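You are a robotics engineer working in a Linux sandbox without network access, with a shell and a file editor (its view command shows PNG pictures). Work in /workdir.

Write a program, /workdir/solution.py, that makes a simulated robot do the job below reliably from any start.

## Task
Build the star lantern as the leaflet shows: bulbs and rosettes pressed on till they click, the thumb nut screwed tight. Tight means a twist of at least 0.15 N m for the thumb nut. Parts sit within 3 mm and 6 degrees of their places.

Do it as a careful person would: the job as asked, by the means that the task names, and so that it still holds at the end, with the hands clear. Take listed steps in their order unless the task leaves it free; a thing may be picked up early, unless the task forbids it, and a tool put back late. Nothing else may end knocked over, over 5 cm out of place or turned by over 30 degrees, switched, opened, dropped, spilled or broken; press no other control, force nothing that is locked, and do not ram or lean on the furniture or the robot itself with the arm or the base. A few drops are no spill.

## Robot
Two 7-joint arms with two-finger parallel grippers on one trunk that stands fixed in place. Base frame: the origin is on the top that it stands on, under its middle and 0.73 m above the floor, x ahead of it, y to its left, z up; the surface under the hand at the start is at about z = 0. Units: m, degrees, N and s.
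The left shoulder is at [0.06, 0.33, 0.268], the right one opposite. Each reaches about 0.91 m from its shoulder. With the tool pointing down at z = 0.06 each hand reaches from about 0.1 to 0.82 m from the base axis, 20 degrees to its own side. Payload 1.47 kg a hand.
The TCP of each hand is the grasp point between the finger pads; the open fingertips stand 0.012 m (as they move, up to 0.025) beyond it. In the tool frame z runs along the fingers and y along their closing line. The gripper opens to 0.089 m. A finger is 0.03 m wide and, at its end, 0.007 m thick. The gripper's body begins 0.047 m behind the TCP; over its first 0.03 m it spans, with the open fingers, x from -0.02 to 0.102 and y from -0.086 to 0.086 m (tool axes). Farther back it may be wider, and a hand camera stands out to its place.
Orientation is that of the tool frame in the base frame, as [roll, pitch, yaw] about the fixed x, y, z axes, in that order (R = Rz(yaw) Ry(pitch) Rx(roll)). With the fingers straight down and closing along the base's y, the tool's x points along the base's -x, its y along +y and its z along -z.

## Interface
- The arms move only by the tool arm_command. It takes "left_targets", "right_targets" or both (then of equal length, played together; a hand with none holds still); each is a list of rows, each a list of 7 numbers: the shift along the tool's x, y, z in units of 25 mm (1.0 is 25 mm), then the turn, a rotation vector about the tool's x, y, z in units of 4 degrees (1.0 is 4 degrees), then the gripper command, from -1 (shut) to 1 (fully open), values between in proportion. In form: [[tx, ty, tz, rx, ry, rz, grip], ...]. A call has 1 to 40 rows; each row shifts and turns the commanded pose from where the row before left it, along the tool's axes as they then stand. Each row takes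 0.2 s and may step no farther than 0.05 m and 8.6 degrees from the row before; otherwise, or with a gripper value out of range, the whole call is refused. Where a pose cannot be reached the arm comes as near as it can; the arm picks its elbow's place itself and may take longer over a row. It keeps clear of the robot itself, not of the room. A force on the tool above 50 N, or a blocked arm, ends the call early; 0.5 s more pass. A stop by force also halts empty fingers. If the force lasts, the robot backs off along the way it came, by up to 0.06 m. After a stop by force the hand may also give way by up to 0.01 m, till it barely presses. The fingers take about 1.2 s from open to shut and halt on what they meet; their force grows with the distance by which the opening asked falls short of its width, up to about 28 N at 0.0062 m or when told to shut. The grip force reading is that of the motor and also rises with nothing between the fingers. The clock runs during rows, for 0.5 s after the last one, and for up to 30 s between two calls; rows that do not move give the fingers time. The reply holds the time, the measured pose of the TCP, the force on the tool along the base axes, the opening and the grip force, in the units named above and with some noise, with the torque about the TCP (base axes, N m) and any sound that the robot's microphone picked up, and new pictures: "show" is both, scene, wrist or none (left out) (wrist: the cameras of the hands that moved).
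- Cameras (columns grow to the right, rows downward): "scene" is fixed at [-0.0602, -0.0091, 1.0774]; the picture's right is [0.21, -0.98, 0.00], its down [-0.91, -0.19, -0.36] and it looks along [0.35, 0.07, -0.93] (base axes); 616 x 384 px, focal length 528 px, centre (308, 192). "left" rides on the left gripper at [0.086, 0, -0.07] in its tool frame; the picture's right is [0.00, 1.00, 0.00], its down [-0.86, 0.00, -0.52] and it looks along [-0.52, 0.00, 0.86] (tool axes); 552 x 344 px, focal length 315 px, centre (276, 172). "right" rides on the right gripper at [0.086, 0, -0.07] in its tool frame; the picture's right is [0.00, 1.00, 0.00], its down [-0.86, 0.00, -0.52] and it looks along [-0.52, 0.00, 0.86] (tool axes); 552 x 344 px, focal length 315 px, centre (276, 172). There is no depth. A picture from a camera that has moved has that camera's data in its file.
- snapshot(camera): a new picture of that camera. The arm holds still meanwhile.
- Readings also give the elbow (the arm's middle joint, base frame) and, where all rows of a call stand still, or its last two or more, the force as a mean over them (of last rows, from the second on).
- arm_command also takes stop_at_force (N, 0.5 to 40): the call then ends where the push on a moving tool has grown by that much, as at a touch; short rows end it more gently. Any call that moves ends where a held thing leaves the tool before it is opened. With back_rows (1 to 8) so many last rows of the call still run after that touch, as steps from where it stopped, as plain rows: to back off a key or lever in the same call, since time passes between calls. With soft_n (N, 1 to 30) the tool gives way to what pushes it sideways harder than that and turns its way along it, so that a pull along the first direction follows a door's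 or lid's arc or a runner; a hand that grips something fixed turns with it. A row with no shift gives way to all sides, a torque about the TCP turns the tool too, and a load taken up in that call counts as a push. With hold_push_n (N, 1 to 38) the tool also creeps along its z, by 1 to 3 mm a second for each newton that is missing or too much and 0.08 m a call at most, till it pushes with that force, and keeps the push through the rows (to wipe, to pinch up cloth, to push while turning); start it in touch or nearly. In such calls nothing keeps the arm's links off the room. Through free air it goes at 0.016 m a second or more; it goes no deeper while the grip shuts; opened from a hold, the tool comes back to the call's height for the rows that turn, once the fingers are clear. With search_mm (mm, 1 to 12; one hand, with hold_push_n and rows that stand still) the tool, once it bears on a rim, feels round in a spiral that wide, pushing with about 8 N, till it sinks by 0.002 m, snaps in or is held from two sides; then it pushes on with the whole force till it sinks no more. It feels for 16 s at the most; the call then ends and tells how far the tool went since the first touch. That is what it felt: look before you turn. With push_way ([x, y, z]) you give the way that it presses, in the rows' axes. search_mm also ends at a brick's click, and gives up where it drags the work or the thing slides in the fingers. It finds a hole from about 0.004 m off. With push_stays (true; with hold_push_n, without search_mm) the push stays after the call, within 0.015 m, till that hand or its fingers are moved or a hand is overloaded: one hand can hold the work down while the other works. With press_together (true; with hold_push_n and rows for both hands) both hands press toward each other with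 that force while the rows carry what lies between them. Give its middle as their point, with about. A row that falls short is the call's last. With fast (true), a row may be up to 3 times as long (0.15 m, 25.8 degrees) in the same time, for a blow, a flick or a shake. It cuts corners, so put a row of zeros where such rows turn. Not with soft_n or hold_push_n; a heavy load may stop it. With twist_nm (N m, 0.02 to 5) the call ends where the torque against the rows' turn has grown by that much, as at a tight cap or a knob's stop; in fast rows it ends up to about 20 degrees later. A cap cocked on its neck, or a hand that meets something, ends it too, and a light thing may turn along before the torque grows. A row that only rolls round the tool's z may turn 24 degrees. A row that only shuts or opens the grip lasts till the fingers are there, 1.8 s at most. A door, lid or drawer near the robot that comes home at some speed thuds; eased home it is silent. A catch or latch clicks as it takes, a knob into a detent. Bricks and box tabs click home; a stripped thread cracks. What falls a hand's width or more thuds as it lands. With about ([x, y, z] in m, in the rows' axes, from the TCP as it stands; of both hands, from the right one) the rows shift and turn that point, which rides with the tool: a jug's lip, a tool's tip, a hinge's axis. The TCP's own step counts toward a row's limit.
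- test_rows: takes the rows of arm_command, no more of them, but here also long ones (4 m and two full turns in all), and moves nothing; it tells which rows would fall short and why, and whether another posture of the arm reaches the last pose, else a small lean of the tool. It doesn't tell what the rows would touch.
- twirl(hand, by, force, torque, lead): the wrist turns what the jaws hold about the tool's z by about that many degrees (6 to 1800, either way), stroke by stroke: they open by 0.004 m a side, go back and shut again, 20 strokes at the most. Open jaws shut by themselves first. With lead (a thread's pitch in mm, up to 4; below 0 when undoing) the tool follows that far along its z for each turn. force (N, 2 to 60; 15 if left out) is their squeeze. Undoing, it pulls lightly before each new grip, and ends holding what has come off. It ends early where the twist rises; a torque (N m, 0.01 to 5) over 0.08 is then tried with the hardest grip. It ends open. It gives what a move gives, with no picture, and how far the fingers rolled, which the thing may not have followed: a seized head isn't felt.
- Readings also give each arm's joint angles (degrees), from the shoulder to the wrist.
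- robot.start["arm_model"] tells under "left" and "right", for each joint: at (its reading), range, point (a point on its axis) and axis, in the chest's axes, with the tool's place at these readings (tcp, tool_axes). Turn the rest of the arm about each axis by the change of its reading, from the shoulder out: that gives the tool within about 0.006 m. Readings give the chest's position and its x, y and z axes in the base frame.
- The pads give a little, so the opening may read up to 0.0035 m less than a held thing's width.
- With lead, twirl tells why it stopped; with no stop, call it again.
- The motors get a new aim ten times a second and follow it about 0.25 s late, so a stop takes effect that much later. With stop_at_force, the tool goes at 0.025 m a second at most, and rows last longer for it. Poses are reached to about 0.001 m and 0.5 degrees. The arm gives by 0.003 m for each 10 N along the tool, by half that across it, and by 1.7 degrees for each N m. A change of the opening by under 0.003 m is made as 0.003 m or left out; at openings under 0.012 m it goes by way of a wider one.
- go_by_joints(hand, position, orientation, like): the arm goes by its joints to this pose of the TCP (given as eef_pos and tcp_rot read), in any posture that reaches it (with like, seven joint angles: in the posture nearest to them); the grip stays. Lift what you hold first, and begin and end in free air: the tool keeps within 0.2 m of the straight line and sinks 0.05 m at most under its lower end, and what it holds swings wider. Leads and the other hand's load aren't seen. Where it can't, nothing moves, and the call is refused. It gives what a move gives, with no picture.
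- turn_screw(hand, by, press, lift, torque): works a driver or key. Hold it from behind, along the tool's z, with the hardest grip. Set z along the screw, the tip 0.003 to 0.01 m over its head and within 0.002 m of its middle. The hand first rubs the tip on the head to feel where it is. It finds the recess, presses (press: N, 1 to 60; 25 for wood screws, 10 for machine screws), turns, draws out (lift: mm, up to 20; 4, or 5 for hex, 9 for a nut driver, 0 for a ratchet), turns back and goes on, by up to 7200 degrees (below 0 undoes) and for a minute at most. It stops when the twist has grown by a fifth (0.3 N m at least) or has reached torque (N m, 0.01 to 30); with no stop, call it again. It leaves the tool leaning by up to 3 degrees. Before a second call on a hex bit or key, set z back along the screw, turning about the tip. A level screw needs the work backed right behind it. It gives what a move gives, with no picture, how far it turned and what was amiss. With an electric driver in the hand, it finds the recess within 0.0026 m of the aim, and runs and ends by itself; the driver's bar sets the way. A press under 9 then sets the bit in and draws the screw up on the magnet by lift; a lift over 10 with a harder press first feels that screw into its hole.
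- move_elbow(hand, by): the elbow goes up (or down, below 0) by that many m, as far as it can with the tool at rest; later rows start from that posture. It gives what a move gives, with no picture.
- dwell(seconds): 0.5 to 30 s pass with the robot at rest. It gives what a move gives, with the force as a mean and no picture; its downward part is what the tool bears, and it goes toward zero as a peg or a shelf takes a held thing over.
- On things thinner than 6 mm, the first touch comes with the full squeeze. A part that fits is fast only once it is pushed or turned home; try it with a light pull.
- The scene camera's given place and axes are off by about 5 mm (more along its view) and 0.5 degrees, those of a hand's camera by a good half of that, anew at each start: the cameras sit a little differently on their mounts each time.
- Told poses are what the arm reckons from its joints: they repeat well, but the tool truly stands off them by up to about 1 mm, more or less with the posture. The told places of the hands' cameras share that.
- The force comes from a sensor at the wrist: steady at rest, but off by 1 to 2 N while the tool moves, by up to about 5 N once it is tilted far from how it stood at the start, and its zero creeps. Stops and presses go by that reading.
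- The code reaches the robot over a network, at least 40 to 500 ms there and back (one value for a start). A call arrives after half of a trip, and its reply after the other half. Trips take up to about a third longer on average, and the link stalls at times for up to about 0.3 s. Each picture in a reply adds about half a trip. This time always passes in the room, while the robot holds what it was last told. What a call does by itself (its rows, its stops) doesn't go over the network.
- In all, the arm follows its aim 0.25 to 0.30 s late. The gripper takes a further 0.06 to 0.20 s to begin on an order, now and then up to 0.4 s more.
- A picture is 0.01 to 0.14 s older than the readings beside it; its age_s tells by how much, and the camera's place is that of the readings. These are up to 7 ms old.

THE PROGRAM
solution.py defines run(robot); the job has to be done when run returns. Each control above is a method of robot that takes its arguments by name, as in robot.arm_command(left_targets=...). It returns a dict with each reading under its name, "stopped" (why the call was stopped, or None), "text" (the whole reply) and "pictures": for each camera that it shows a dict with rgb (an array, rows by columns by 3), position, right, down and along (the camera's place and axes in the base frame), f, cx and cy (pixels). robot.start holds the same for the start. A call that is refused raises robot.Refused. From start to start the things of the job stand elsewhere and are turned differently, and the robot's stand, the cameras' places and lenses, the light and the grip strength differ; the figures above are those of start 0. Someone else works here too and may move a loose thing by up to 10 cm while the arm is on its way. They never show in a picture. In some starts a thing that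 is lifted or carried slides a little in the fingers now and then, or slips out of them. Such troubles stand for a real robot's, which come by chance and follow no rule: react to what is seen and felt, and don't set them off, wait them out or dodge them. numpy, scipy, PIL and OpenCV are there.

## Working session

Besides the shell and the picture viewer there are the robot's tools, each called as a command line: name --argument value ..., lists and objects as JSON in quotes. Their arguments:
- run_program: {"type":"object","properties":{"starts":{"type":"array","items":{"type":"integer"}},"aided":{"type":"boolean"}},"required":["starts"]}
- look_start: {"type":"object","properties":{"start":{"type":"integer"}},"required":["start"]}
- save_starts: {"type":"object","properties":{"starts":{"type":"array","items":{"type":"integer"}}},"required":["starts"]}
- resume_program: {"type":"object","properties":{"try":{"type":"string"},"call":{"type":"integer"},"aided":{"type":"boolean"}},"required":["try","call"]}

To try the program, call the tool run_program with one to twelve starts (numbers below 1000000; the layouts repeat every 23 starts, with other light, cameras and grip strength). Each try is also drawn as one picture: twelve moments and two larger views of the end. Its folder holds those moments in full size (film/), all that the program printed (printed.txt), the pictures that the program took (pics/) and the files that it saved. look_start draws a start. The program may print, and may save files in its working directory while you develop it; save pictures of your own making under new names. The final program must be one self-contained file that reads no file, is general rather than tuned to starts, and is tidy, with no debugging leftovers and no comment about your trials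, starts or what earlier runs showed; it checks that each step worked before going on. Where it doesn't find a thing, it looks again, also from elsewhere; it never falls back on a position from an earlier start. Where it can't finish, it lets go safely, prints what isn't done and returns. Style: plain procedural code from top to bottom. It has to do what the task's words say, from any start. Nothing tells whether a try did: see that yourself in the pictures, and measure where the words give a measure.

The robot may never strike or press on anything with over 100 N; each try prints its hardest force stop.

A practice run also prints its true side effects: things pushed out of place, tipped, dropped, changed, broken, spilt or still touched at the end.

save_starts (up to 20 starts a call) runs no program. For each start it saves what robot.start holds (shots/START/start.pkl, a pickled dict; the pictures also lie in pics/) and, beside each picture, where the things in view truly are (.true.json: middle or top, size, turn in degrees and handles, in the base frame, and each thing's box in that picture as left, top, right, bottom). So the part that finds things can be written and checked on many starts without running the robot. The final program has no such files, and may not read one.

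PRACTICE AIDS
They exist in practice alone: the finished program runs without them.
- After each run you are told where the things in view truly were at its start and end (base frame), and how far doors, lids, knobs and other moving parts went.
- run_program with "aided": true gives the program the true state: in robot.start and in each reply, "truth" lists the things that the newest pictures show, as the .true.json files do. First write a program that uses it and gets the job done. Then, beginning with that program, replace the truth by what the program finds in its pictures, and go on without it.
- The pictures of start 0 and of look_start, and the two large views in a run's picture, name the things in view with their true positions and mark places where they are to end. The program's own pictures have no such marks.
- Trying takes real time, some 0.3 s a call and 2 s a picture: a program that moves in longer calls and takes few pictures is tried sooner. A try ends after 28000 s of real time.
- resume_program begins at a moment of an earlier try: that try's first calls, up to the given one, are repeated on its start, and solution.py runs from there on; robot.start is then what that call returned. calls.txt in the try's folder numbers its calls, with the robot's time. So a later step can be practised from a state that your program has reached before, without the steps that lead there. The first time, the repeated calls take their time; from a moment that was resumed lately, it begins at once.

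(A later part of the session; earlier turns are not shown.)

```bash
cd /workdir && cat src/4_job.py | head -520
```

```text
# ---------------------------------------------------------------- keeping track of the table

def look(hand):
    return make_view(hand, send(hand, np.zeros((1, 6)), show='wrist'))


def viewpoint(hand, place, heading, tilt, cost=0):
    """A plan that puts the hand's camera at this place."""
    R = pointing(heading, tilt)
    return dict(hand=hand, opening=0.014, cost=cost, poses=[(np.array(place) - R @ CAMERA_AT, R)])


def look_at(spot, hands=SIDE, distance=0.3, heading=None, tilt=15):
    """A picture of a spot, from near the wished side if one is given. None if no hand gets there."""
    plans = []
    for hand in hands:
        for side in range(0, 360, 15):
            for lean in (tilt, tilt - 15, tilt + 15):
                sight = pointing(side, lean) @ [-0.36, 0, 0.93]
                cost = abs(lean - tilt) / 30 + (0 if heading is None else abs(wrap(side - heading)) / 40)
                plans.append(viewpoint(hand, spot - distance * sight, side, lean, cost))
    plan = begin(plans)
    return plan and look(plan['hand'])


def forget(part):
    SCENE['loose'] = [other for other in SCENE['loose'] if other is not part]


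def notice(view):
    """Updates the list of loose parts: each sighting raises a part's credit, each empty place lowers it."""
    found, others = find_parts(view)
    found = [part for part in found if apart(part['pose'], SCENE['frame']) < 0.6]
    table = open_table(view)
    for part in SCENE['loose']:
        twins = [new for new in found if new['kind'] == part['kind'] and apart(new['pose'], part['pose']) < 0.02]
        if twins:
            twin = min(twins, key=lambda new: apart(new['pose'], part['pose']))
            found = [new for new in found if new is not twin]
            part.update(pose=twin['pose'], credit=min(part['credit'] + twin['score'], 2), seen=view)
        elif sample(table, project(view, placed(part['pose'], 1.3 * shape(part['kind'])))).min() > 0.99:
            part['credit'] -= 0.4
    SCENE['loose'] = [part for part in SCENE['loose'] if part['credit'] > 0]
    SCENE['loose'] += [dict(kind=new['kind'], pose=new['pose'], credit=new['score'], seen=view, failed=[])
                       for new in found if new['sure']]
    SCENE['table'] += [tuple(part['pose'][:2]) for part in SCENE['loose'] if part['credit'] > 1 and part['seen'] is view]
    SCENE['table'] = [tuple(corner) for corner in hull(SCENE['table'] + [SCENE['leaflet'][:2]])]
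    known = [part['pose'] for part in SCENE['loose']]
    others += [old for old in SCENE['others'] if sample(table, project(view, np.array([[*old[:2], 0.01]])))[0] < 0.99]
    SCENE['others'] = [thing for thing in others if apart(thing, SCENE['frame']) > FRAME_RADIUS + 0.02
                       and all(apart(thing, pose) > 0.035 for pose in known)]


def look_again(part, hands):
    """Takes a wider look round a loose part's place, and forgets the part if it is not there."""
    view = look_at(part['pose'][:3], hands, 0.36, tilt=25)
    if view:
        notice(view)
        if part['seen'] is not view:
            forget(part)


def loose(kind):
    return [part for part in SCENE['loose'] if part['kind'] == kind]


def free_seats(kind):
    return [number for number in range(KINDS[kind]['count']) if (kind, number) not in SCENE['filled']]


def survey_views(shift=0):
    """Pictures from high above that together cover the table; `shift` varies their places."""
    views = []
    for hand, side in SIDE.items():
        for x, y, heading, tilt in ((0.36, 0.44, 25, 20), (0.52, 0.29, 0, 31), (0.42, 0.04, -20, 31), (0.22, 0.07, -30, 22)):
            place = np.array([x - 0.04 * shift, side * (y + 0.07 * shift), 0.5])
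            if begin([viewpoint(hand, place, side * (heading + 50 * shift) + turn, tilt, abs(turn) / 20) for turn in (0, 20, -20)]):
                views.append(look(hand))
    return views


def calibrate(hand):
    """Finds how the hand's camera really sits, from pictures of the frame taken from all round."""
    frame = SCENE['frame']
    outward = bearing(frame[:3] - ARM[hand]['points'][0])
    views = [look_at(frame[:3], [hand], distance, outward + turn, tilt) for turn, tilt, distance in
             ((135, 20, 0.3), (70, 0, 0.23), (0, 22, 0.29), (-70, 0, 0.29), (-135, 5, 0.23))]
    views = [view for view in views if view]
    if len(views) < 3:
        raise RuntimeError('the %s hand cannot see the frame from enough sides' % hand)
    pose, share = fit(views, 'frame', frame, np.array([0.01, 0.01, 0.002, 3, 0, 0]), camera_doubt=np.repeat([0.003, 0.4], 3))
    if share < 0.8:
        raise RuntimeError('the %s camera cannot be calibrated' % hand)
    SCENE['frame'] = pose


def get_bearings():
    """Finds the frame, the leaflet and the loose parts."""
    for hand in SIDE:
        rise(hand, 0.38)
    views = []
    for shift in (0, 1, -1):
        views += survey_views(shift)
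        SCENE['frame'] = find_frame(views)
        SCENE['leaflet'] = None if SCENE['frame'] is None else find_leaflet(views)
        if SCENE['leaflet'] is not None:
            break
    else:
        raise RuntimeError('the frame and its leaflet are not to be seen')
    for hand in reversed(SIDE):
        calibrate(hand)
    leaflet = find_leaflet(views)
    SCENE['leaflet'] = SCENE['leaflet'] if leaflet is None else leaflet
    for view in views:
        notice(view)


def track_frame(view):
    """Refreshes the frame's pose from a close picture. False if it is not where it was."""
    pose, share = fit([view], 'frame', SCENE['frame'], np.array([0.004, 0.004, 0.0002, 2, 0, 0]))
    if share > 0.5:
        SCENE['frame'] = pose
    return share > 0.5


def refind_frame(hands):
    """Finds the frame again after it has been moved."""
    old = SCENE['frame']
    for heading in (None, 0, 120, -120):
        view = look_at(old[:3], hands, 0.42, heading, 25)
        pose = view and find_frame([view])
        if pose is not None:
            pose[3] = old[3] + wrap(5 * (pose[3] - old[3])) / 5
            SCENE['frame'] = pose
            notice(view)
            return
    raise RuntimeError('the frame is not to be found')


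# ---------------------------------------------------------------- choosing how to hold and where to put

def has_direction(kind, pose):
    return kind == 'star point' or lying(pose)


def approach(p, R):
    """The poses that lead to a grip: along the fingers to just over it, then straight down."""
    near = p + 0.027 * UP
    far = near - R[:, 2] * max(TRAVEL_HEIGHT - near[2], 0.02) / max(-R[2, 2], 0.4)
    return [(far, R), (near, R), (p, R)]


def grasp_plan(hand, kind, pose, heading, tilt, cost=0):
    """A plan to grip a resting part. Where the part has a direction, `heading` counts from that."""
    spec, own = KINDS[kind], has_direction(kind, pose)
    width = spec['width'] if not own or heading % 180 == 0 else BULB_LENGTH if kind == 'bulb' else FIN_LENGTH
    cost += own * (heading % 90 > 0) * (1 + abs(wrap(4 * heading)) / 40)
    side, tip = heading + own * pose[3], tip_length(width)
    if lying(pose) and heading == tilt == 0:  # the socket juts out beside the pads, so that the bulb can be stood on it
        R = pointing(side, -4)
        p = pose[:3] - R @ [-0.018, 0, tip - 0.0034]
    else:  # the more the fingers lean, the nearer to their lower corner they hold the part
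        R, lower = pointing(side, tilt), -np.sign(tilt) * FINGER_WIDTH / 2
        foot = placed(pose, [spec['width'] / 2, 0, BULB_LENGTH / 2]) if lying(pose) else pose[:3]
        p = foot + spec['hold'] * UP + lower * max(0, 1 - abs(tilt) / 45) ** 2 * toward(side) - R @ [lower, 0, tip]
    return dict(hand=hand, width=width, opening=width + TAKING_PLAY, cost=cost, heading=heading, tilt=tilt, pose=pose, poses=approach(p, R))


def seat_plans(hand, kind, numbers, heading, at):
    """Plans that take a part, held at `at` in the tool's axes, to these seats."""
    plans = []
    for number in numbers:
        seat = seat_pose(kind, number)
        for side in [heading] if kind == 'star point' else range(0, 360, 9):
            R = pointing(seat[3] + side)
            p = seat[:3] - R @ at
            cost = 2 * SCENE['missed'].count((kind, number, side // 90))
            plans.append(dict(hand=hand, opening=KINDS[kind]['width'] + LEAVING_PLAY, cost=cost, number=number, side=side,
                              heading=heading, poses=[(np.r_[p[:2], TRAVEL_HEIGHT], R), (p, R)]))
    return plans


def direct_holds(kind, pose):
    """The hands and headings with which an upright grip gets the part on with the job."""
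    if lying(pose):
        return [(hand, 0) for hand in SIDE]
    at = (KINDS[kind]['hold'] + tip_length(KINDS[kind]['width'])) * UP
    headings = (0, 180) if kind == 'star point' else (0,)
    plans = ranked([plan for hand in SIDE for heading in headings for plan in seat_plans(hand, kind, free_seats(kind), heading, at)])
    turns = (0,) if kind == 'star point' else range(0, 360, 15)
    return sorted({(plan['hand'], plan['heading'] + turn) for plan in plans for turn in turns})


def free_spots(kind):
    """Bare places of the table among the kit's things, well spread, the roomiest first."""
    x, y = np.mgrid[0.12:0.6:0.015, -0.4:0.41:0.015]
    spots = np.stack([x.ravel(), y.ravel(), 0 * x.ravel()], 1)
    standing = np.vstack([posts(), [*SCENE['frame'][:2], FRAME_RADIUS, 0], [*placed(SCENE['frame'], [0.121, 0, 0])[:2], 0.012, 0]])
    room = (np.linalg.norm(spots[:, None, :2] - standing[:, :2], axis=2) - standing[:, 2]).min(1)
    room = np.minimum(room, (SCENE['leaflet'][:3] - spots) @ toward(SCENE['leaflet'][3]))
    table = hull(SCENE['table'])
    size, chosen = np.linalg.norm(shape(kind)[:, :2], axis=1).max(), []
    for i in np.argsort(-room):
        on_table = cv2.pointPolygonTest(table, tuple(spots[i, :2]), True) > 0.01
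        if on_table and room[i] > max(0.03, size + 0.005) and all(apart(spots[i], spot) > 0.04 for spot in chosen):
            chosen.append(spots[i])
    return chosen[:16]


def resting_tilts(kind, at, axes, width):
    """The tool's tilts for setting down a part that is held so, their costs, and the TCP's heights as it touches; best first.

    Upright is best, and on its side next. The fingers' corners must not touch first.
    """
    tilts = np.r_[-35:61:5, 62, 68]
    ups = toward(tilts)[:, [1, 2, 0]] * [1, 1, -1]
    points = (np.vstack(pieces(kind)) @ axes.T + at) @ ups.T
    corners = np.array([(x * FINGER_WIDTH / 2, 0, tip_length(width)) for x in (1, -1)]) @ ups.T
    lean = np.degrees(np.arccos(np.clip(ups @ axes[:, 2], -1, 1)))
    rights_itself = 29 if kind == 'bulb' else 35
    costs = np.minimum(lean, rights_itself + np.abs(lean - 90) + 360 * (points.mean(0) - points.min(0))) / 12
    costs += np.abs(tilts) / 300 + 10 * (corners.min(0) < points.min(0) + 0.0005)
    order = np.argsort(costs)
    return tilts[order], costs[order], -points.min(0)[order]


def pinches(kind):
    """The ways in which the jaws can close on a part, as (middle, closing line, width) in the part's axes."""
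    spec = KINDS[kind]
    if kind == 'star point':
        fin, (x, y) = (spec['top'] - 0.004) * UP, spec['corners'][1]
        ways = [(fin, toward(90), spec['width']), (fin, toward(0), FIN_LENGTH), ([x, 0, 0.005], toward(90), 2 * y)]
        ways += [([x, side * (y - 0.004), spec['body'] / 2], UP, spec['body']) for side in (1, -1)]
    else:
        ways = [(max(0.007, spec['body'] / 2) * UP, toward(angle), spec['width']) for angle in range(0, 180, 15)]
        ways += [(BULB_LENGTH / 2 * UP, UP, BULB_LENGTH)] * (kind == 'bulb')
    return [(middle, sign * line, width) for middle, line, width in ways for sign in (1, -1)]


def stray_plans(kind, pose, tried):
    """Plans to grip a part in any pose, on the table or on the frame. Tool axes that were `tried` cost more."""
    axes, plans = turned(*pose[3:]), []
    solids = [ConvexHull(piece).equations for piece in pieces(kind) if np.ptp(piece[:, 2]) > 0]
    for middle, line, width in pinches(kind):
        across, opening = axes @ line, width + TAKING_PLAY
        ahead = toward(bearing(across) + 90)
        fingers = np.array([(x, side * y, tip_length(width) - z) for x in np.linspace(-0.5, 0.5, 7) * FINGER_WIDTH for side in (1, -1)
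                            for y in np.linspace(width / 2 + 0.002, opening / 2 + 0.007, 3) for z in (0, 0.005, 0.015)])
        for tilt in (0, 20, -20, 35, -35, 45, 60) if abs(across[2]) < 0.75 else ():
            R = np.column_stack([ahead, across, np.cross(ahead, across)]) @ turned(0, tilt)
            choices = []
            for x, depth in [(x, depth) for x in np.linspace(-0.012, 0.012, 9) for depth in (0.001, 0.003, 0.006)]:
                p = placed(pose, middle) - R @ [x, 0, tip_length(width) - depth]
                points = p + fingers @ R.T
                outside = [((points - pose[:3]) @ axes @ solid[:, :3].T + solid[:, 3]).max(1).min() for solid in solids]
                if min(*outside, (points[:, 2] - ground(points)).min()) > -0.0002:
                    firmness = min(depth, FINGER_WIDTH / 2 - abs(x))
                    ease = resting_tilts(kind, (pose[:3] - p) @ R, R.T @ axes, width)[1][0]
                    choices.append((ease * (1 if kind == 'bulb' else 3) + 0.004 / firmness + 10 * abs(x), tuple(p)))
            if choices:
                cost, p = min(choices)
                cost += abs(tilt) / 60 + 3 * abs(across[2]) + 2 * sum(abs(old[:, 1] @ across) > 0.9 for old in tried)
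                plans += [dict(hand=hand, width=width, opening=opening, cost=cost, pose=pose, poses=approach(np.array(p), R)) for hand in SIDE]
    return plans


# ---------------------------------------------------------------- taking parts up and setting them down

def pick(part):
    """Looks at a loose part closely, grips it and lifts it. Returns the hand that holds it, or None."""
    kind, planned = part['kind'], part['pose']
    direct = direct_holds(kind, planned)
    plan = begin([grasp_plan(hand, kind, planned, heading, tilt, abs(tilt) / 20 + 2 * part['failed'].count((hand, heading // 45, tilt))
                             + (0 if tilt == 0 and (hand, heading) in direct else 2.5))
                  for hand in SIDE for heading in range(0, 360, 90 if kind == 'star point' else 15)
                  for tilt in (0, 20, -20, 35, -35, 50, 62)], part)
    if plan is None:
        part['failed'].append(None)
        look_again(part, SIDE)
        return None
    hand, heading, tilt = plan['hand'], plan['heading'], plan['tilt']
    part['failed'].append((hand, heading // 45, tilt))
    views, doubt = [look(hand)], np.array([0.005, 0.005, 0.0002, 15, 0, 0])
    notice(views[0])
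    pose, share = fit(views, kind, part['pose'], doubt, reach=5)
    if part['seen'] is not views[0] and share < 0.7:
        look_again(part, [hand])
        return None
    part['pose'] = pose
    plan = grasp_plan(hand, kind, pose, heading, tilt)
    if lying(pose) != lying(planned) or not ranked([plan], part):
        return None
    way_back = plan['poses'][1::-1]
    if glide(hand, *plan['poses'][1]):
        views.append(look(hand))
        pose, share = fit(views, kind, pose, doubt, reach=5)
        if share > 0.35 and grip(hand, kind, grasp_plan(hand, kind, pose, heading, tilt)):
            forget(part)
    for p, R in way_back:
        glide(hand, p, R, step=0.015)
    return hand if holding(hand) else None


def grip(hand, kind, plan):
    """Goes down the last stretch and shuts the jaws. True if they hold the part."""
    p, R = plan['poses'][-1]
    glide(hand, p, R, step=0.004, stop_at_force=4)
    if np.linalg.norm(tool_pose(hand)[0] - p) > 0.004:
        return False
    if LINK['reply']['stopped']:
        glide(hand, tool_pose(hand)[0] + (tip_length(plan['width']) - tip_length(plan['opening']) + 0.0005) * UP)
    width = set_opening(hand, 0)
    if not KINDS[kind]['width'] - 0.003 < width < plan['width'] + 0.003:
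        set_opening(hand, plan['opening'])
        return False
    (p, R), pose = tool_pose(hand), plan['pose']
    at = (pose[:3] - p) @ R
    at[1] = (pose[:3] - plan['poses'][-1][0]) @ plan['poses'][-1][1][:, 1]  # the jaws have centred it
    ARM[hand]['load'] = dict(plan, kind=kind, width=width, at=at, axes=R.T @ turned(*pose[3:]))
    return True


def let_go(hand, play=LEAVING_PLAY):
    set_opening(hand, ARM[hand]['load']['width'] + play)
    ARM[hand]['load'] = None


def holding(hand):
    """Whether the part is still between the jaws. If it has gone, they open, and the place is noted."""
    load = ARM[hand]['load']
    if load and LINK['reply'][hand + '_width'] < KINDS[load['kind']]['width'] - 0.004:
        SCENE['lost'] = tool_pose(hand)[0] * [1, 1, 0]
        let_go(hand)
    return ARM[hand]['load'] is not None


def set_down(hand):
    """Sets the held part on the table, as upright as the grip allows, where a better grip can take it on."""
    load = ARM[hand]['load']
    kind = load['kind']
    tilts, costs, heights = resting_tilts(kind, load['at'], load['axes'], load['width'])
    axes = pointing(0, tilts[0]) @ load['axes']
    upright = axes[2, 2] > 0.85
    rest = np.array([0, 0, 0, bearing(axes[:, 1]) - 90, 0, 0] if upright else [0, 0, KINDS[kind]['width'] / 2, bearing(axes[:, 2]), 90, 0])
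    own, direct = has_direction(kind, rest), direct_holds(kind, rest)
    for _ in range(3):
        places = [(*spot, side, 0, 0) for spot in free_spots(kind) for side in range(0, 360, 30)]
        onward = ranked([dict(grasp_plan(taker, kind, rest + place, heading, 0), place=place)
                         for place in places for taker, heading in direct if own or heading == place[3]])
        ease = {plan['place'][:3 + own]: plan['cost'] + 0.3 * (plan['hand'] != hand) for plan in reversed(onward)}
        plans = []
        for place in places:
            for i in np.flatnonzero(costs[:2] < costs[0] + 1):
                R = pointing(place[3], tilts[i])
                p = np.r_[(place[:3] - R @ load['at'])[:2], heights[i]]
                plans.append(dict(hand=hand, opening=load['width'] + TAKING_PLAY, place=place, cost=ease.get(place[:3 + own], 8) + costs[i],
                                  poses=[(np.r_[p[:2], max(TRAVEL_HEIGHT, p[2] + 0.085)], R), (p, R)]))
        plan = begin(plans)
        if plan and holding(hand):
            p, R = plan['poses'][-1]
            if glide(hand, p + 0.012 * UP, R, step=0.02):
                glide(hand, p - 0.004 * UP, R, step=0.001, stop_at_force=2)
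                let_go(hand, LEAVING_PLAY if upright else TAKING_PLAY)
                if upright or kind == 'bulb':
                    SCENE['loose'].append(dict(kind=kind, pose=rest + plan['place'], credit=3, seen=None, failed=[]))
                else:
                    SCENE['lost'] = np.array(plan['place'][:3])
            elif holding(hand):
                SCENE['others'].append((*plan['place'][:2], 0.03))
            glide(hand, *plan['poses'][0], step=0.015)
        if not holding(hand):
            return
    raise RuntimeError('there is no room to set down a %s' % kind)


# ---------------------------------------------------------------- mounting parts

def hover(hand, kind, numbers, heading, at, gaps):
    """Lines the tool up over one of these seats by sight, coming down in stages. Returns the seat's number, or None, and the side.

    `at` is where the seat is to end in the tool's axes, and `gaps` are the heights over that at which the stages end.
    """
    laden = holding(hand)
    for _ in range(4):
        plan = begin(seat_plans(hand, kind, numbers, heading, at), (kind, numbers[0]))
        if holding(hand) != laden or plan is None:
            return None, 0
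        for gap in gaps:
            if not track_frame(look(hand)):
                break
            seat = seat_pose(kind, plan['number'])
            R = pointing(seat[3] + plan['side'])
            if not glide(hand, seat[:3] + gap * UP - R @ at, R, step=0.012) or holding(hand) != laden:
                SCENE['missed'].append((kind, plan['number'], plan['side'] // 90))
                return None, 0
        else:
            return plan['number'], plan['side']
        rise(hand)
        refind_frame([hand])
    return None, 0


def short_of_seat(hand, number):
    return load_pose(hand)[2] - seat_pose(ARM[hand]['load']['kind'], number)[2]


def feel_into_seat(hand, number):
    """Lowers the held part to just over the bottom of its seat, urging it in if it catches. True if it gets there."""
    kind = ARM[hand]['load']['kind']
    engaged, urge = KINDS[kind]['engaged'], 14 if KINDS[kind]['clicks'] else 9
    goal = tool_pose(hand)[0][2] - short_of_seat(hand, number) + engaged - 0.001
    glide(hand, np.r_[ARM[hand]['aim'][0][:2], goal], step=0.002, stop_at_force=8)
    if holding(hand) and (felt(hand)[2] > 2 or short_of_seat(hand, number) > engaged):
        for _ in range(3):
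            if tool_pose(hand)[0][2] > goal - 0.0005 and felt(hand)[2] < urge - 3:
                push(hand, urge)
        if short_of_seat(hand, number) > engaged and any(miss[0] == kind for miss in SCENE['missed']):
            send(hand, np.zeros((10, 6)), hold_push_n=9, search_mm=3)
            ease_off(hand)
        glide(hand, tool_pose(hand)[0] + 0.001 * UP)
    return holding(hand) and -0.002 < short_of_seat(hand, number) <= engaged


def press(hand, most, clicks):
    """Bears down ever harder, up to `most` newtons, until the count of clicks has risen."""
    lowest = tool_pose(hand)[0][2] - 0.007
    for _ in range(8):
        if LINK['clicks'] == clicks and felt(hand)[2] < most - 3 and tool_pose(hand)[0][2] > lowest:
            push(hand, min(felt(hand)[2] + 10, most), 0.005)


def press_home(hand, kind, number):
    """Presses on a mounted part with the shut fingertips. True if it clicks.

    Fingertips that rest lightly on a round top can flick the work away, so they come and go in one stroke.
    """
    clicks, gap = LINK['clicks'], 0.014
    if hover(hand, kind, [number], 0, (shape(kind)[:, 2].max() + tip_length(0)) * UP, [gap])[0] is not None:
        set_opening(hand, 0)
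        top, way = ARM[hand]['aim'][0] - gap * UP, give(hand)
        glide(hand, top + 25 * way)
        glide(hand, top - 12 * way, step=0.008)
        if felt(hand)[2] > 5:
            press(hand, 44, clicks)
        glide(hand, top + 25 * way, step=0.016)
    rise(hand)
    return LINK['clicks'] > clicks


def bear_down(hand, force):
    for _ in range(4):
        if abs(felt(hand)[2] - force) > 1.5:
            push(hand, force)


def tighten(hand):
    """Screws the held nut down stroke by stroke, bearing on it so that the frame stays put. Returns the twist reached."""
    width, unloaded = ARM[hand]['load']['width'], LINK['reply'][hand + '_moment'][2]
    for _ in range(16):
        twist = 0
        bear_down(hand, 5)
        if roll(hand, max(120 - wrist_angle(hand), 1), 12, THREAD_PITCH, twist_nm=0.09)['stopped']:
            bear_down(hand, 9)
            for _ in range(16):
                if twist < TWIST_AIMED_AT:
                    twist = max(twist, roll(hand, 2.5, 2)[hand + '_moment'][2] - unloaded)
        height = tool_pose(hand)[0][2]
        ease_off(hand)
        if twist > TWIST_ACCEPTED:
            break
        set_opening(hand, width + TAKING_PLAY)
        roll(hand, -160 - wrist_angle(hand), 23)
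        glide(hand, np.r_[ARM[hand]['aim'][0][:2], height], pointing(bearing(ARM[hand]['aim'][1][:, 0])))
        if abs(set_opening(hand, 0) - width) > 0.003:
            break
    return twist


def put_on(hand):
    """Mounts the held part. If it does not find its seat it is set down, to be taken afresh."""
    load, clicks = ARM[hand]['load'], LINK['clicks']
    kind = load['kind']
    number, side = hover(hand, kind, free_seats(kind), load['heading'], load['at'], KINDS[kind]['entry'] + np.array([0.007, 0.003]))
    seated = number is not None and feel_into_seat(hand, number)
    if seated and kind == 'rosette':
        press(hand, 20, clicks)
        ease_off(hand)
    if seated and LINK['clicks'] == clicks:
        seated = track_frame(look(hand)) and apart(load_pose(hand), seat_pose(kind, number)) < 0.004
    if seated and kind == 'thumb nut' and tighten(hand) <= TWIST_ACCEPTED:
        let_go(hand)
        raise RuntimeError('the thumb nut does not get tight')
    if seated:
        let_go(hand)
    rise(hand)
    if seated:
        SCENE['filled'].append((kind, number))
        if not (KINDS[kind]['clicks'] and LINK['clicks'] > clicks) and not secure(hand, kind, number):
            mark_missing(kind, number)
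    elif holding(hand):
        SCENE['missed'].append((kind, number, side // 90))
        set_down(hand)


def secure(hand, kind, number):
    """Looks whether a part is on its seat, and presses it home if it has to click. True if all is well."""
    view = look(hand)
    if track_frame(view) and not shows(view, kind, seat_pose(kind, number)):
        return False
    return not KINDS[kind]['clicks'] or any(press_home(presser, kind, number) for presser in (hand, hand, OTHER[hand]))


def mark_missing(kind, number):
    SCENE['filled'].remove((kind, number))
    SCENE['lost'] = seat_pose(kind, number)[:3]


def inspect(kind):
    """Looks whether all parts of this kind are on their seats."""
```

```bash
cd /workdir && sed -n 520,650p src/4_job.py; cat src/9_debug.py
```

```text
    """Looks whether all parts of this kind are on their seats."""
    view = look_at(SCENE['frame'][:3], distance=0.26, tilt=-5 if kind == 'bulb' else 22)
    if view and track_frame(view):
        for number in range(KINDS[kind]['count']):
            if not shows(view, kind, seat_pose(kind, number)):
                mark_missing(kind, number)


# ---------------------------------------------------------------- getting fallen parts back

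def rescue(kind, spot):
    """Looks at a stray part from all round and brings it to a bare place. False if no such part is at the spot."""
    SCENE['others'] = [thing for thing in SCENE['others'] if apart(thing, spot) > 0.05]
    tried = []
    for attempt in range(4):
        views = [look_at(np.r_[spot[:2], 0.015], distance=0.24, heading=side + 40 * attempt, tilt=-5) for side in range(0, 360, 90)]
        views = [view for view in views if view]
        spot = locate_stray(views, kind, spot)
        pose, score = (None, 0) if spot is None else match_stray(views, kind, spot)
        if score < 0.4:
            return False
        for number in free_seats(kind):
            if np.linalg.norm((pose - seat_pose(kind, number))[:3]) < 0.0035 and turned(*pose[3:])[2, 2] > 0.95:
                SCENE['filled'].append((kind, number))
                secure(views[-1]['hand'], kind, number)
                return True
        plan = begin(stray_plans(kind, pose, tried))
        if plan is None:
            return False
        hand = plan['hand']
        tried.append(plan['poses'][0][1])
        if glide(hand, *plan['poses'][1], step=0.015):
            grip(hand, kind, plan)
        for p, R in plan['poses'][1::-1]:
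            glide(hand, p, R, step=0.015)
        if holding(hand):
            rise(hand, TRAVEL_HEIGHT + 0.04)
            set_down(hand)
            return True
    return False


def search(kind):
    """Finds a missing part: first round the place where it was lost, then over the whole table from ever new places."""
    near, SCENE['lost'] = SCENE['lost'], None
    checked = []
    for shift in (None, 0, 1, -1, 2)[near is None:]:
        if shift is None:
            views = [look_at(near, distance=0.38, heading=side, tilt=22) for side in (-60, 60)]
        else:
            views, known = survey_views(shift), len(loose(kind))
            for view in views:
                notice(view)
            if len(loose(kind)) > known or len(loose(kind)) >= len(free_seats(kind)):
                return
        spots = [on_plane(view, pixel, 0.015) for view in views if view for pixel in stray_patches(view, kind)]
        origin, reach = (near, 0.25) if shift is None else (SCENE['frame'], 0.6)
        for spot in sorted(spots, key=lambda spot: apart(spot, origin)):
            if apart(spot, origin) < reach and all(apart(spot, old) > 0.03 for old in checked):
                checked.append(spot)
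                if rescue(kind, spot):
                    return
    if not loose(kind):
        raise RuntimeError('a %s is not to be found or not to be reached' % kind)


# ---------------------------------------------------------------- the job

def take_next_step(kind):
    """Brings one part of this kind a step nearer to its seat."""
    if SCENE['lost'] is not None or not loose(kind):
        search(kind)
        return
    part = min(loose(kind), key=lambda part: (len(part['failed']), lying(part['pose']), -part['credit']))
    if len(part['failed']) >= 4:
        forget(part)
        SCENE['lost'] = part['pose'][:3]
        return
    hand = pick(part)
    if hand and (lying(ARM[hand]['load']['pose']) or ARM[hand]['load']['tilt']):
        set_down(hand)
    elif hand:
        put_on(hand)


def build():
    get_bearings()
    for kind in KINDS:
        for _ in range(15 + 6 * KINDS[kind]['count']):
            take_next_step(kind)
            if not free_seats(kind):
                inspect(kind)
            if not free_seats(kind):
                break
        else:
            raise RuntimeError('a %s will not go on' % kind)


def withdraw(hand):
    """Puts down whatever the hand still holds and parks the arm."""
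    try:
        rise(hand)
        if holding(hand):
            set_down(hand)
    except (RuntimeError, LINK['robot'].Refused):
        glide(hand, ARM[hand]['aim'][0] * [1, 1, 0], step=0.005, stop_at_force=3)
        set_opening(hand, LINK['reply'][hand + '_width'] + LEAVING_PLAY)
        rise(hand)
    travel(hand, parking_posture(hand, 55))


def run(robot):
    start = robot.start
    LINK.update(robot=robot, reply=start, clicks=0)
    SCENE.update(frame=None, leaflet=None, loose=[], others=[], filled=[], missed=[], lost=None, table=[(0.06, 0.33), (0.06, -0.33)])
    for hand in SIDE:
        model, chest = start['arm_model'][hand], np.array(start['chest position'])
        ARM[hand] = {'at': np.array(model['at']), 'range': np.array(model['range']), 'points': model['point'] + chest,
                     'axes': np.array(model['axis']), 'tcp': model['tcp'] + chest, 'tool axes': np.array(model['tool_axes']).T,
                     'aim': tool_pose(hand), 'opening': FULL_OPENING, 'camera fix': np.zeros(6), 'load': None}
    try:
        build()
        print('The lantern is built.')
    except (RuntimeError, robot.Refused) as trouble:
        missing = ['%s (%d)' % (kind, len(free_seats(kind))) for kind in KINDS if free_seats(kind)]
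        print('Not finished: %s. Not mounted: %s.' % (trouble, ', '.join(missing)))
    for hand in sorted(SIDE, key=lambda hand: tool_pose(hand)[0][2]):
        withdraw(hand)


# ======== development wrappers
import pickle as _pk, time as _tm, traceback as _tb, zlib as _zl
np.set_printoptions(precision=1, suppress=True, linewidth=250)
_LOG = []; _N = [0, 0]; _FITS = []
def _log(*a):
    if not _LOG: _LOG.append(open('log.txt', 'w'))
    print('%4d %6.1f' % (_N[0], LINK['reply']['time']), *a, file=_LOG[0], flush=True)
def _mm(p): return np.array(p) * [1e3, 1e3, 1e3, 1, 1, 1][:len(p)]
def _wrap(name, before=None, after=None):
    if name not in globals(): return
    f = globals()[name]
    def g(*a, **k):
        if before: before(*a, **k)
        r = f(*a, **k)
        if after: after(r, *a, **k)
        return r
    globals()[name] = g
class _Spy:
    def __init__(s, r): s.r = r; s.start = r.start; s.Refused = r.Refused
    def __getattr__(s, name):
        def call(**k):
            try: r = getattr(s.r, name)(**k)
            except s.Refused as e:
                _log('    REFUSED', name, k.get('hand'), np.round(k.get('like', 0)), e); raise
            _N[0] += 1
            if r.get('time', 0) > 2600: raise KeyError('too long')
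            h = k.get('hand') or ('left' if 'left_targets' in k else 'right')
            if 'time' not in r:
                if 'every row' not in r['text']: _log('    ', name, r['text'])
                return r
            extra = [l for l in r['text'].split('\n') if not l.startswith(('time', 'left_', 'right_', 'chest', 'left joints', 'right joints'))]
            o = {a: b for a, b in k.items() if 'targets' not in a and a not in ('hand', 'position', 'orientation', 'like')}
            q = np.round(r[h + '_joint angles']).astype(int) if name == 'go_by_joints' else ''
            if name == 'go_by_joints' and np.abs(q - k['like']).max() > 8: q = (q, 'LIKE', np.round(k['like']))
            _log('    .', name[:5], h[0], _mm(r[h + '_eef_pos']), 'F', r[h + '_contact_force'], ('M', r[h + '_moment'][2]) if name == 'twirl' or 'twist_nm' in k else '', 'w', round(1000 * r[h + '_width'], 1), q, o or '', ' | '.join(extra).replace('the force on the tool changed by as much as was asked; the commanded pose now lies on the row\'s line, as far along as the tool got', 'touch'))
            return r
        return call
def _view(v, hand, reply):
    _N[1] += 1; v['id'] = _N[1]
    r = {k: x for k, x in reply.items() if k != 'text'}; r['_st'] = ARM[hand]['load'], list(SCENE['filled']), SCENE['frame']
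    with open('views%d.pkl' % (_N[1] // 60), 'ab') as f: _pk.dump((v['id'], hand, _zl.compress(_pk.dumps(r), 1)), f)
    _log('   view', v['id'], hand)
def _fit(r, views, kind, guess, doubt, *a, **k):
    _log('   fit', kind, [v['id'] for v in views], _mm(r[0]), 'moved', _mm(r[0] - guess), 'share %.2f' % r[1])
    _FITS.append(([v['id'] for v in views], kind, guess.copy(), doubt, r[0].copy(), r[1]))
def _parts(*a, **k): _log('  loose', ' '.join('%s%s(%.0f,%.0f,y%.0f)c%.1f' % (p['kind'][:3], '-' * int(lying(p['pose'])), *_mm(p['pose'])[[0, 1, 3]], p['credit']) for p in SCENE['loose']), 'others', np.round(np.array(SCENE['others']) * 1000).astype(int).tolist())
def _state():
    return dict(ARM=ARM, SCENE={**SCENE, 'loose': [{**p, 'seen': None} for p in SCENE['loose']]})
def _pick(part, *a, **k):
    _log('PICK', part['kind'], _mm(part['pose']))
    with open('states.pkl', 'ab') as f: _pk.dump((_N[0], _state()), f)
_wrap('make_view', after=_view); _wrap('fit', after=_fit)
_wrap('get_bearings', after=lambda r: (_parts(), _log('  frame', _mm(SCENE['frame']), 'leaflet', _mm(SCENE['leaflet']), [_mm(a['camera fix']) for a in ARM.values()])))
_wrap('pick', _pick, lambda r, *a, **k: _log('  picked', r, _mm(ARM[r]['load']['at']) if r and ARM[r]['load'] else 'FAILED') or (r or _parts()))
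_wrap('ranked', after=lambda r, plans, *a, **k: _log('   ranked', len(plans), '->', len(r), [(p['hand'][0], round(float(p['cost']), 2), p.get('heading'), p.get('tilt')) for p in r[:1]]))
for _n in ('stand_up', 'put_on', 'set_down', 'tighten', 'press_home', 'inspect', 'survey_views', 'refind_frame', 'touch_top'):
    _wrap(_n, lambda *a, _n=_n, **k: _log(_n.upper(), *[x for x in a if isinstance(x, (str, int))]), lambda r, *a, _n=_n, **k: _log('  end', _n, r))
_wrap('short_of_seat', after=lambda r, h, n: _log('   short %.1f' % (1000 * r), _mm(load_pose(h) - seat_pose(ARM[h]['load']['kind'], n))[:2]))
_wrap('roll', after=lambda r, h, *a, **k: _log('      M', r[h + '_moment'], r[h + '_tcp_rot']))
_CNT = []
def _many(*a):
    _CNT.append(1)
    if len(_CNT) > 8: raise KeyError('too many refinds')
_wrap('refind_frame', _many)
def _shows(r, view, kind, pose):
    e = (draw(np.zeros_like(view['free']), *[project(view, placed(pose, piece)) for piece in pieces(kind)], kind == 'bulb') == 1) * view['free']
    _log('   shows', kind, view['id'], r, '%.2f' % (np.sum(e * view[KINDS[kind]['colour']]) / max(e.sum(), 1)), int(e.sum()))
_wrap('shows', after=_shows)
_wrap('match_stray', after=lambda r, vs, k, c: _log('  STRAY', k, [v['id'] for v in vs], _mm(c), _mm(r[0]), 'lean %.0f score %.2f' % (np.degrees(np.arccos(turned(*r[0][3:])[2, 2])), r[1])))
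_wrap('rescue', lambda k, s: _pick(dict(kind='RESCUE', pose=s)), lambda r, *a: _log('  end rescue', r))
_wrap('search', lambda k: _log('SEARCH', k, SCENE['lost']))
_wrap('secure', lambda h, k, n: _log('MOUNTED?', k, n))
_wrap('tighten', lambda *a: _pick(dict(kind='TIGHTEN', pose=np.zeros(6))))
_run = run
def run(robot):
    try: _run(_Spy(robot))
    except Exception: _log(_tb.format_exc()); print(_tb.format_exc().split('\n')[-2][:80])
    _pk.dump((_state(), _FITS), open('end.pkl', 'wb'))
    print('filled', len(SCENE['filled']), 'cpu %.0f' % _tm.process_time())
```

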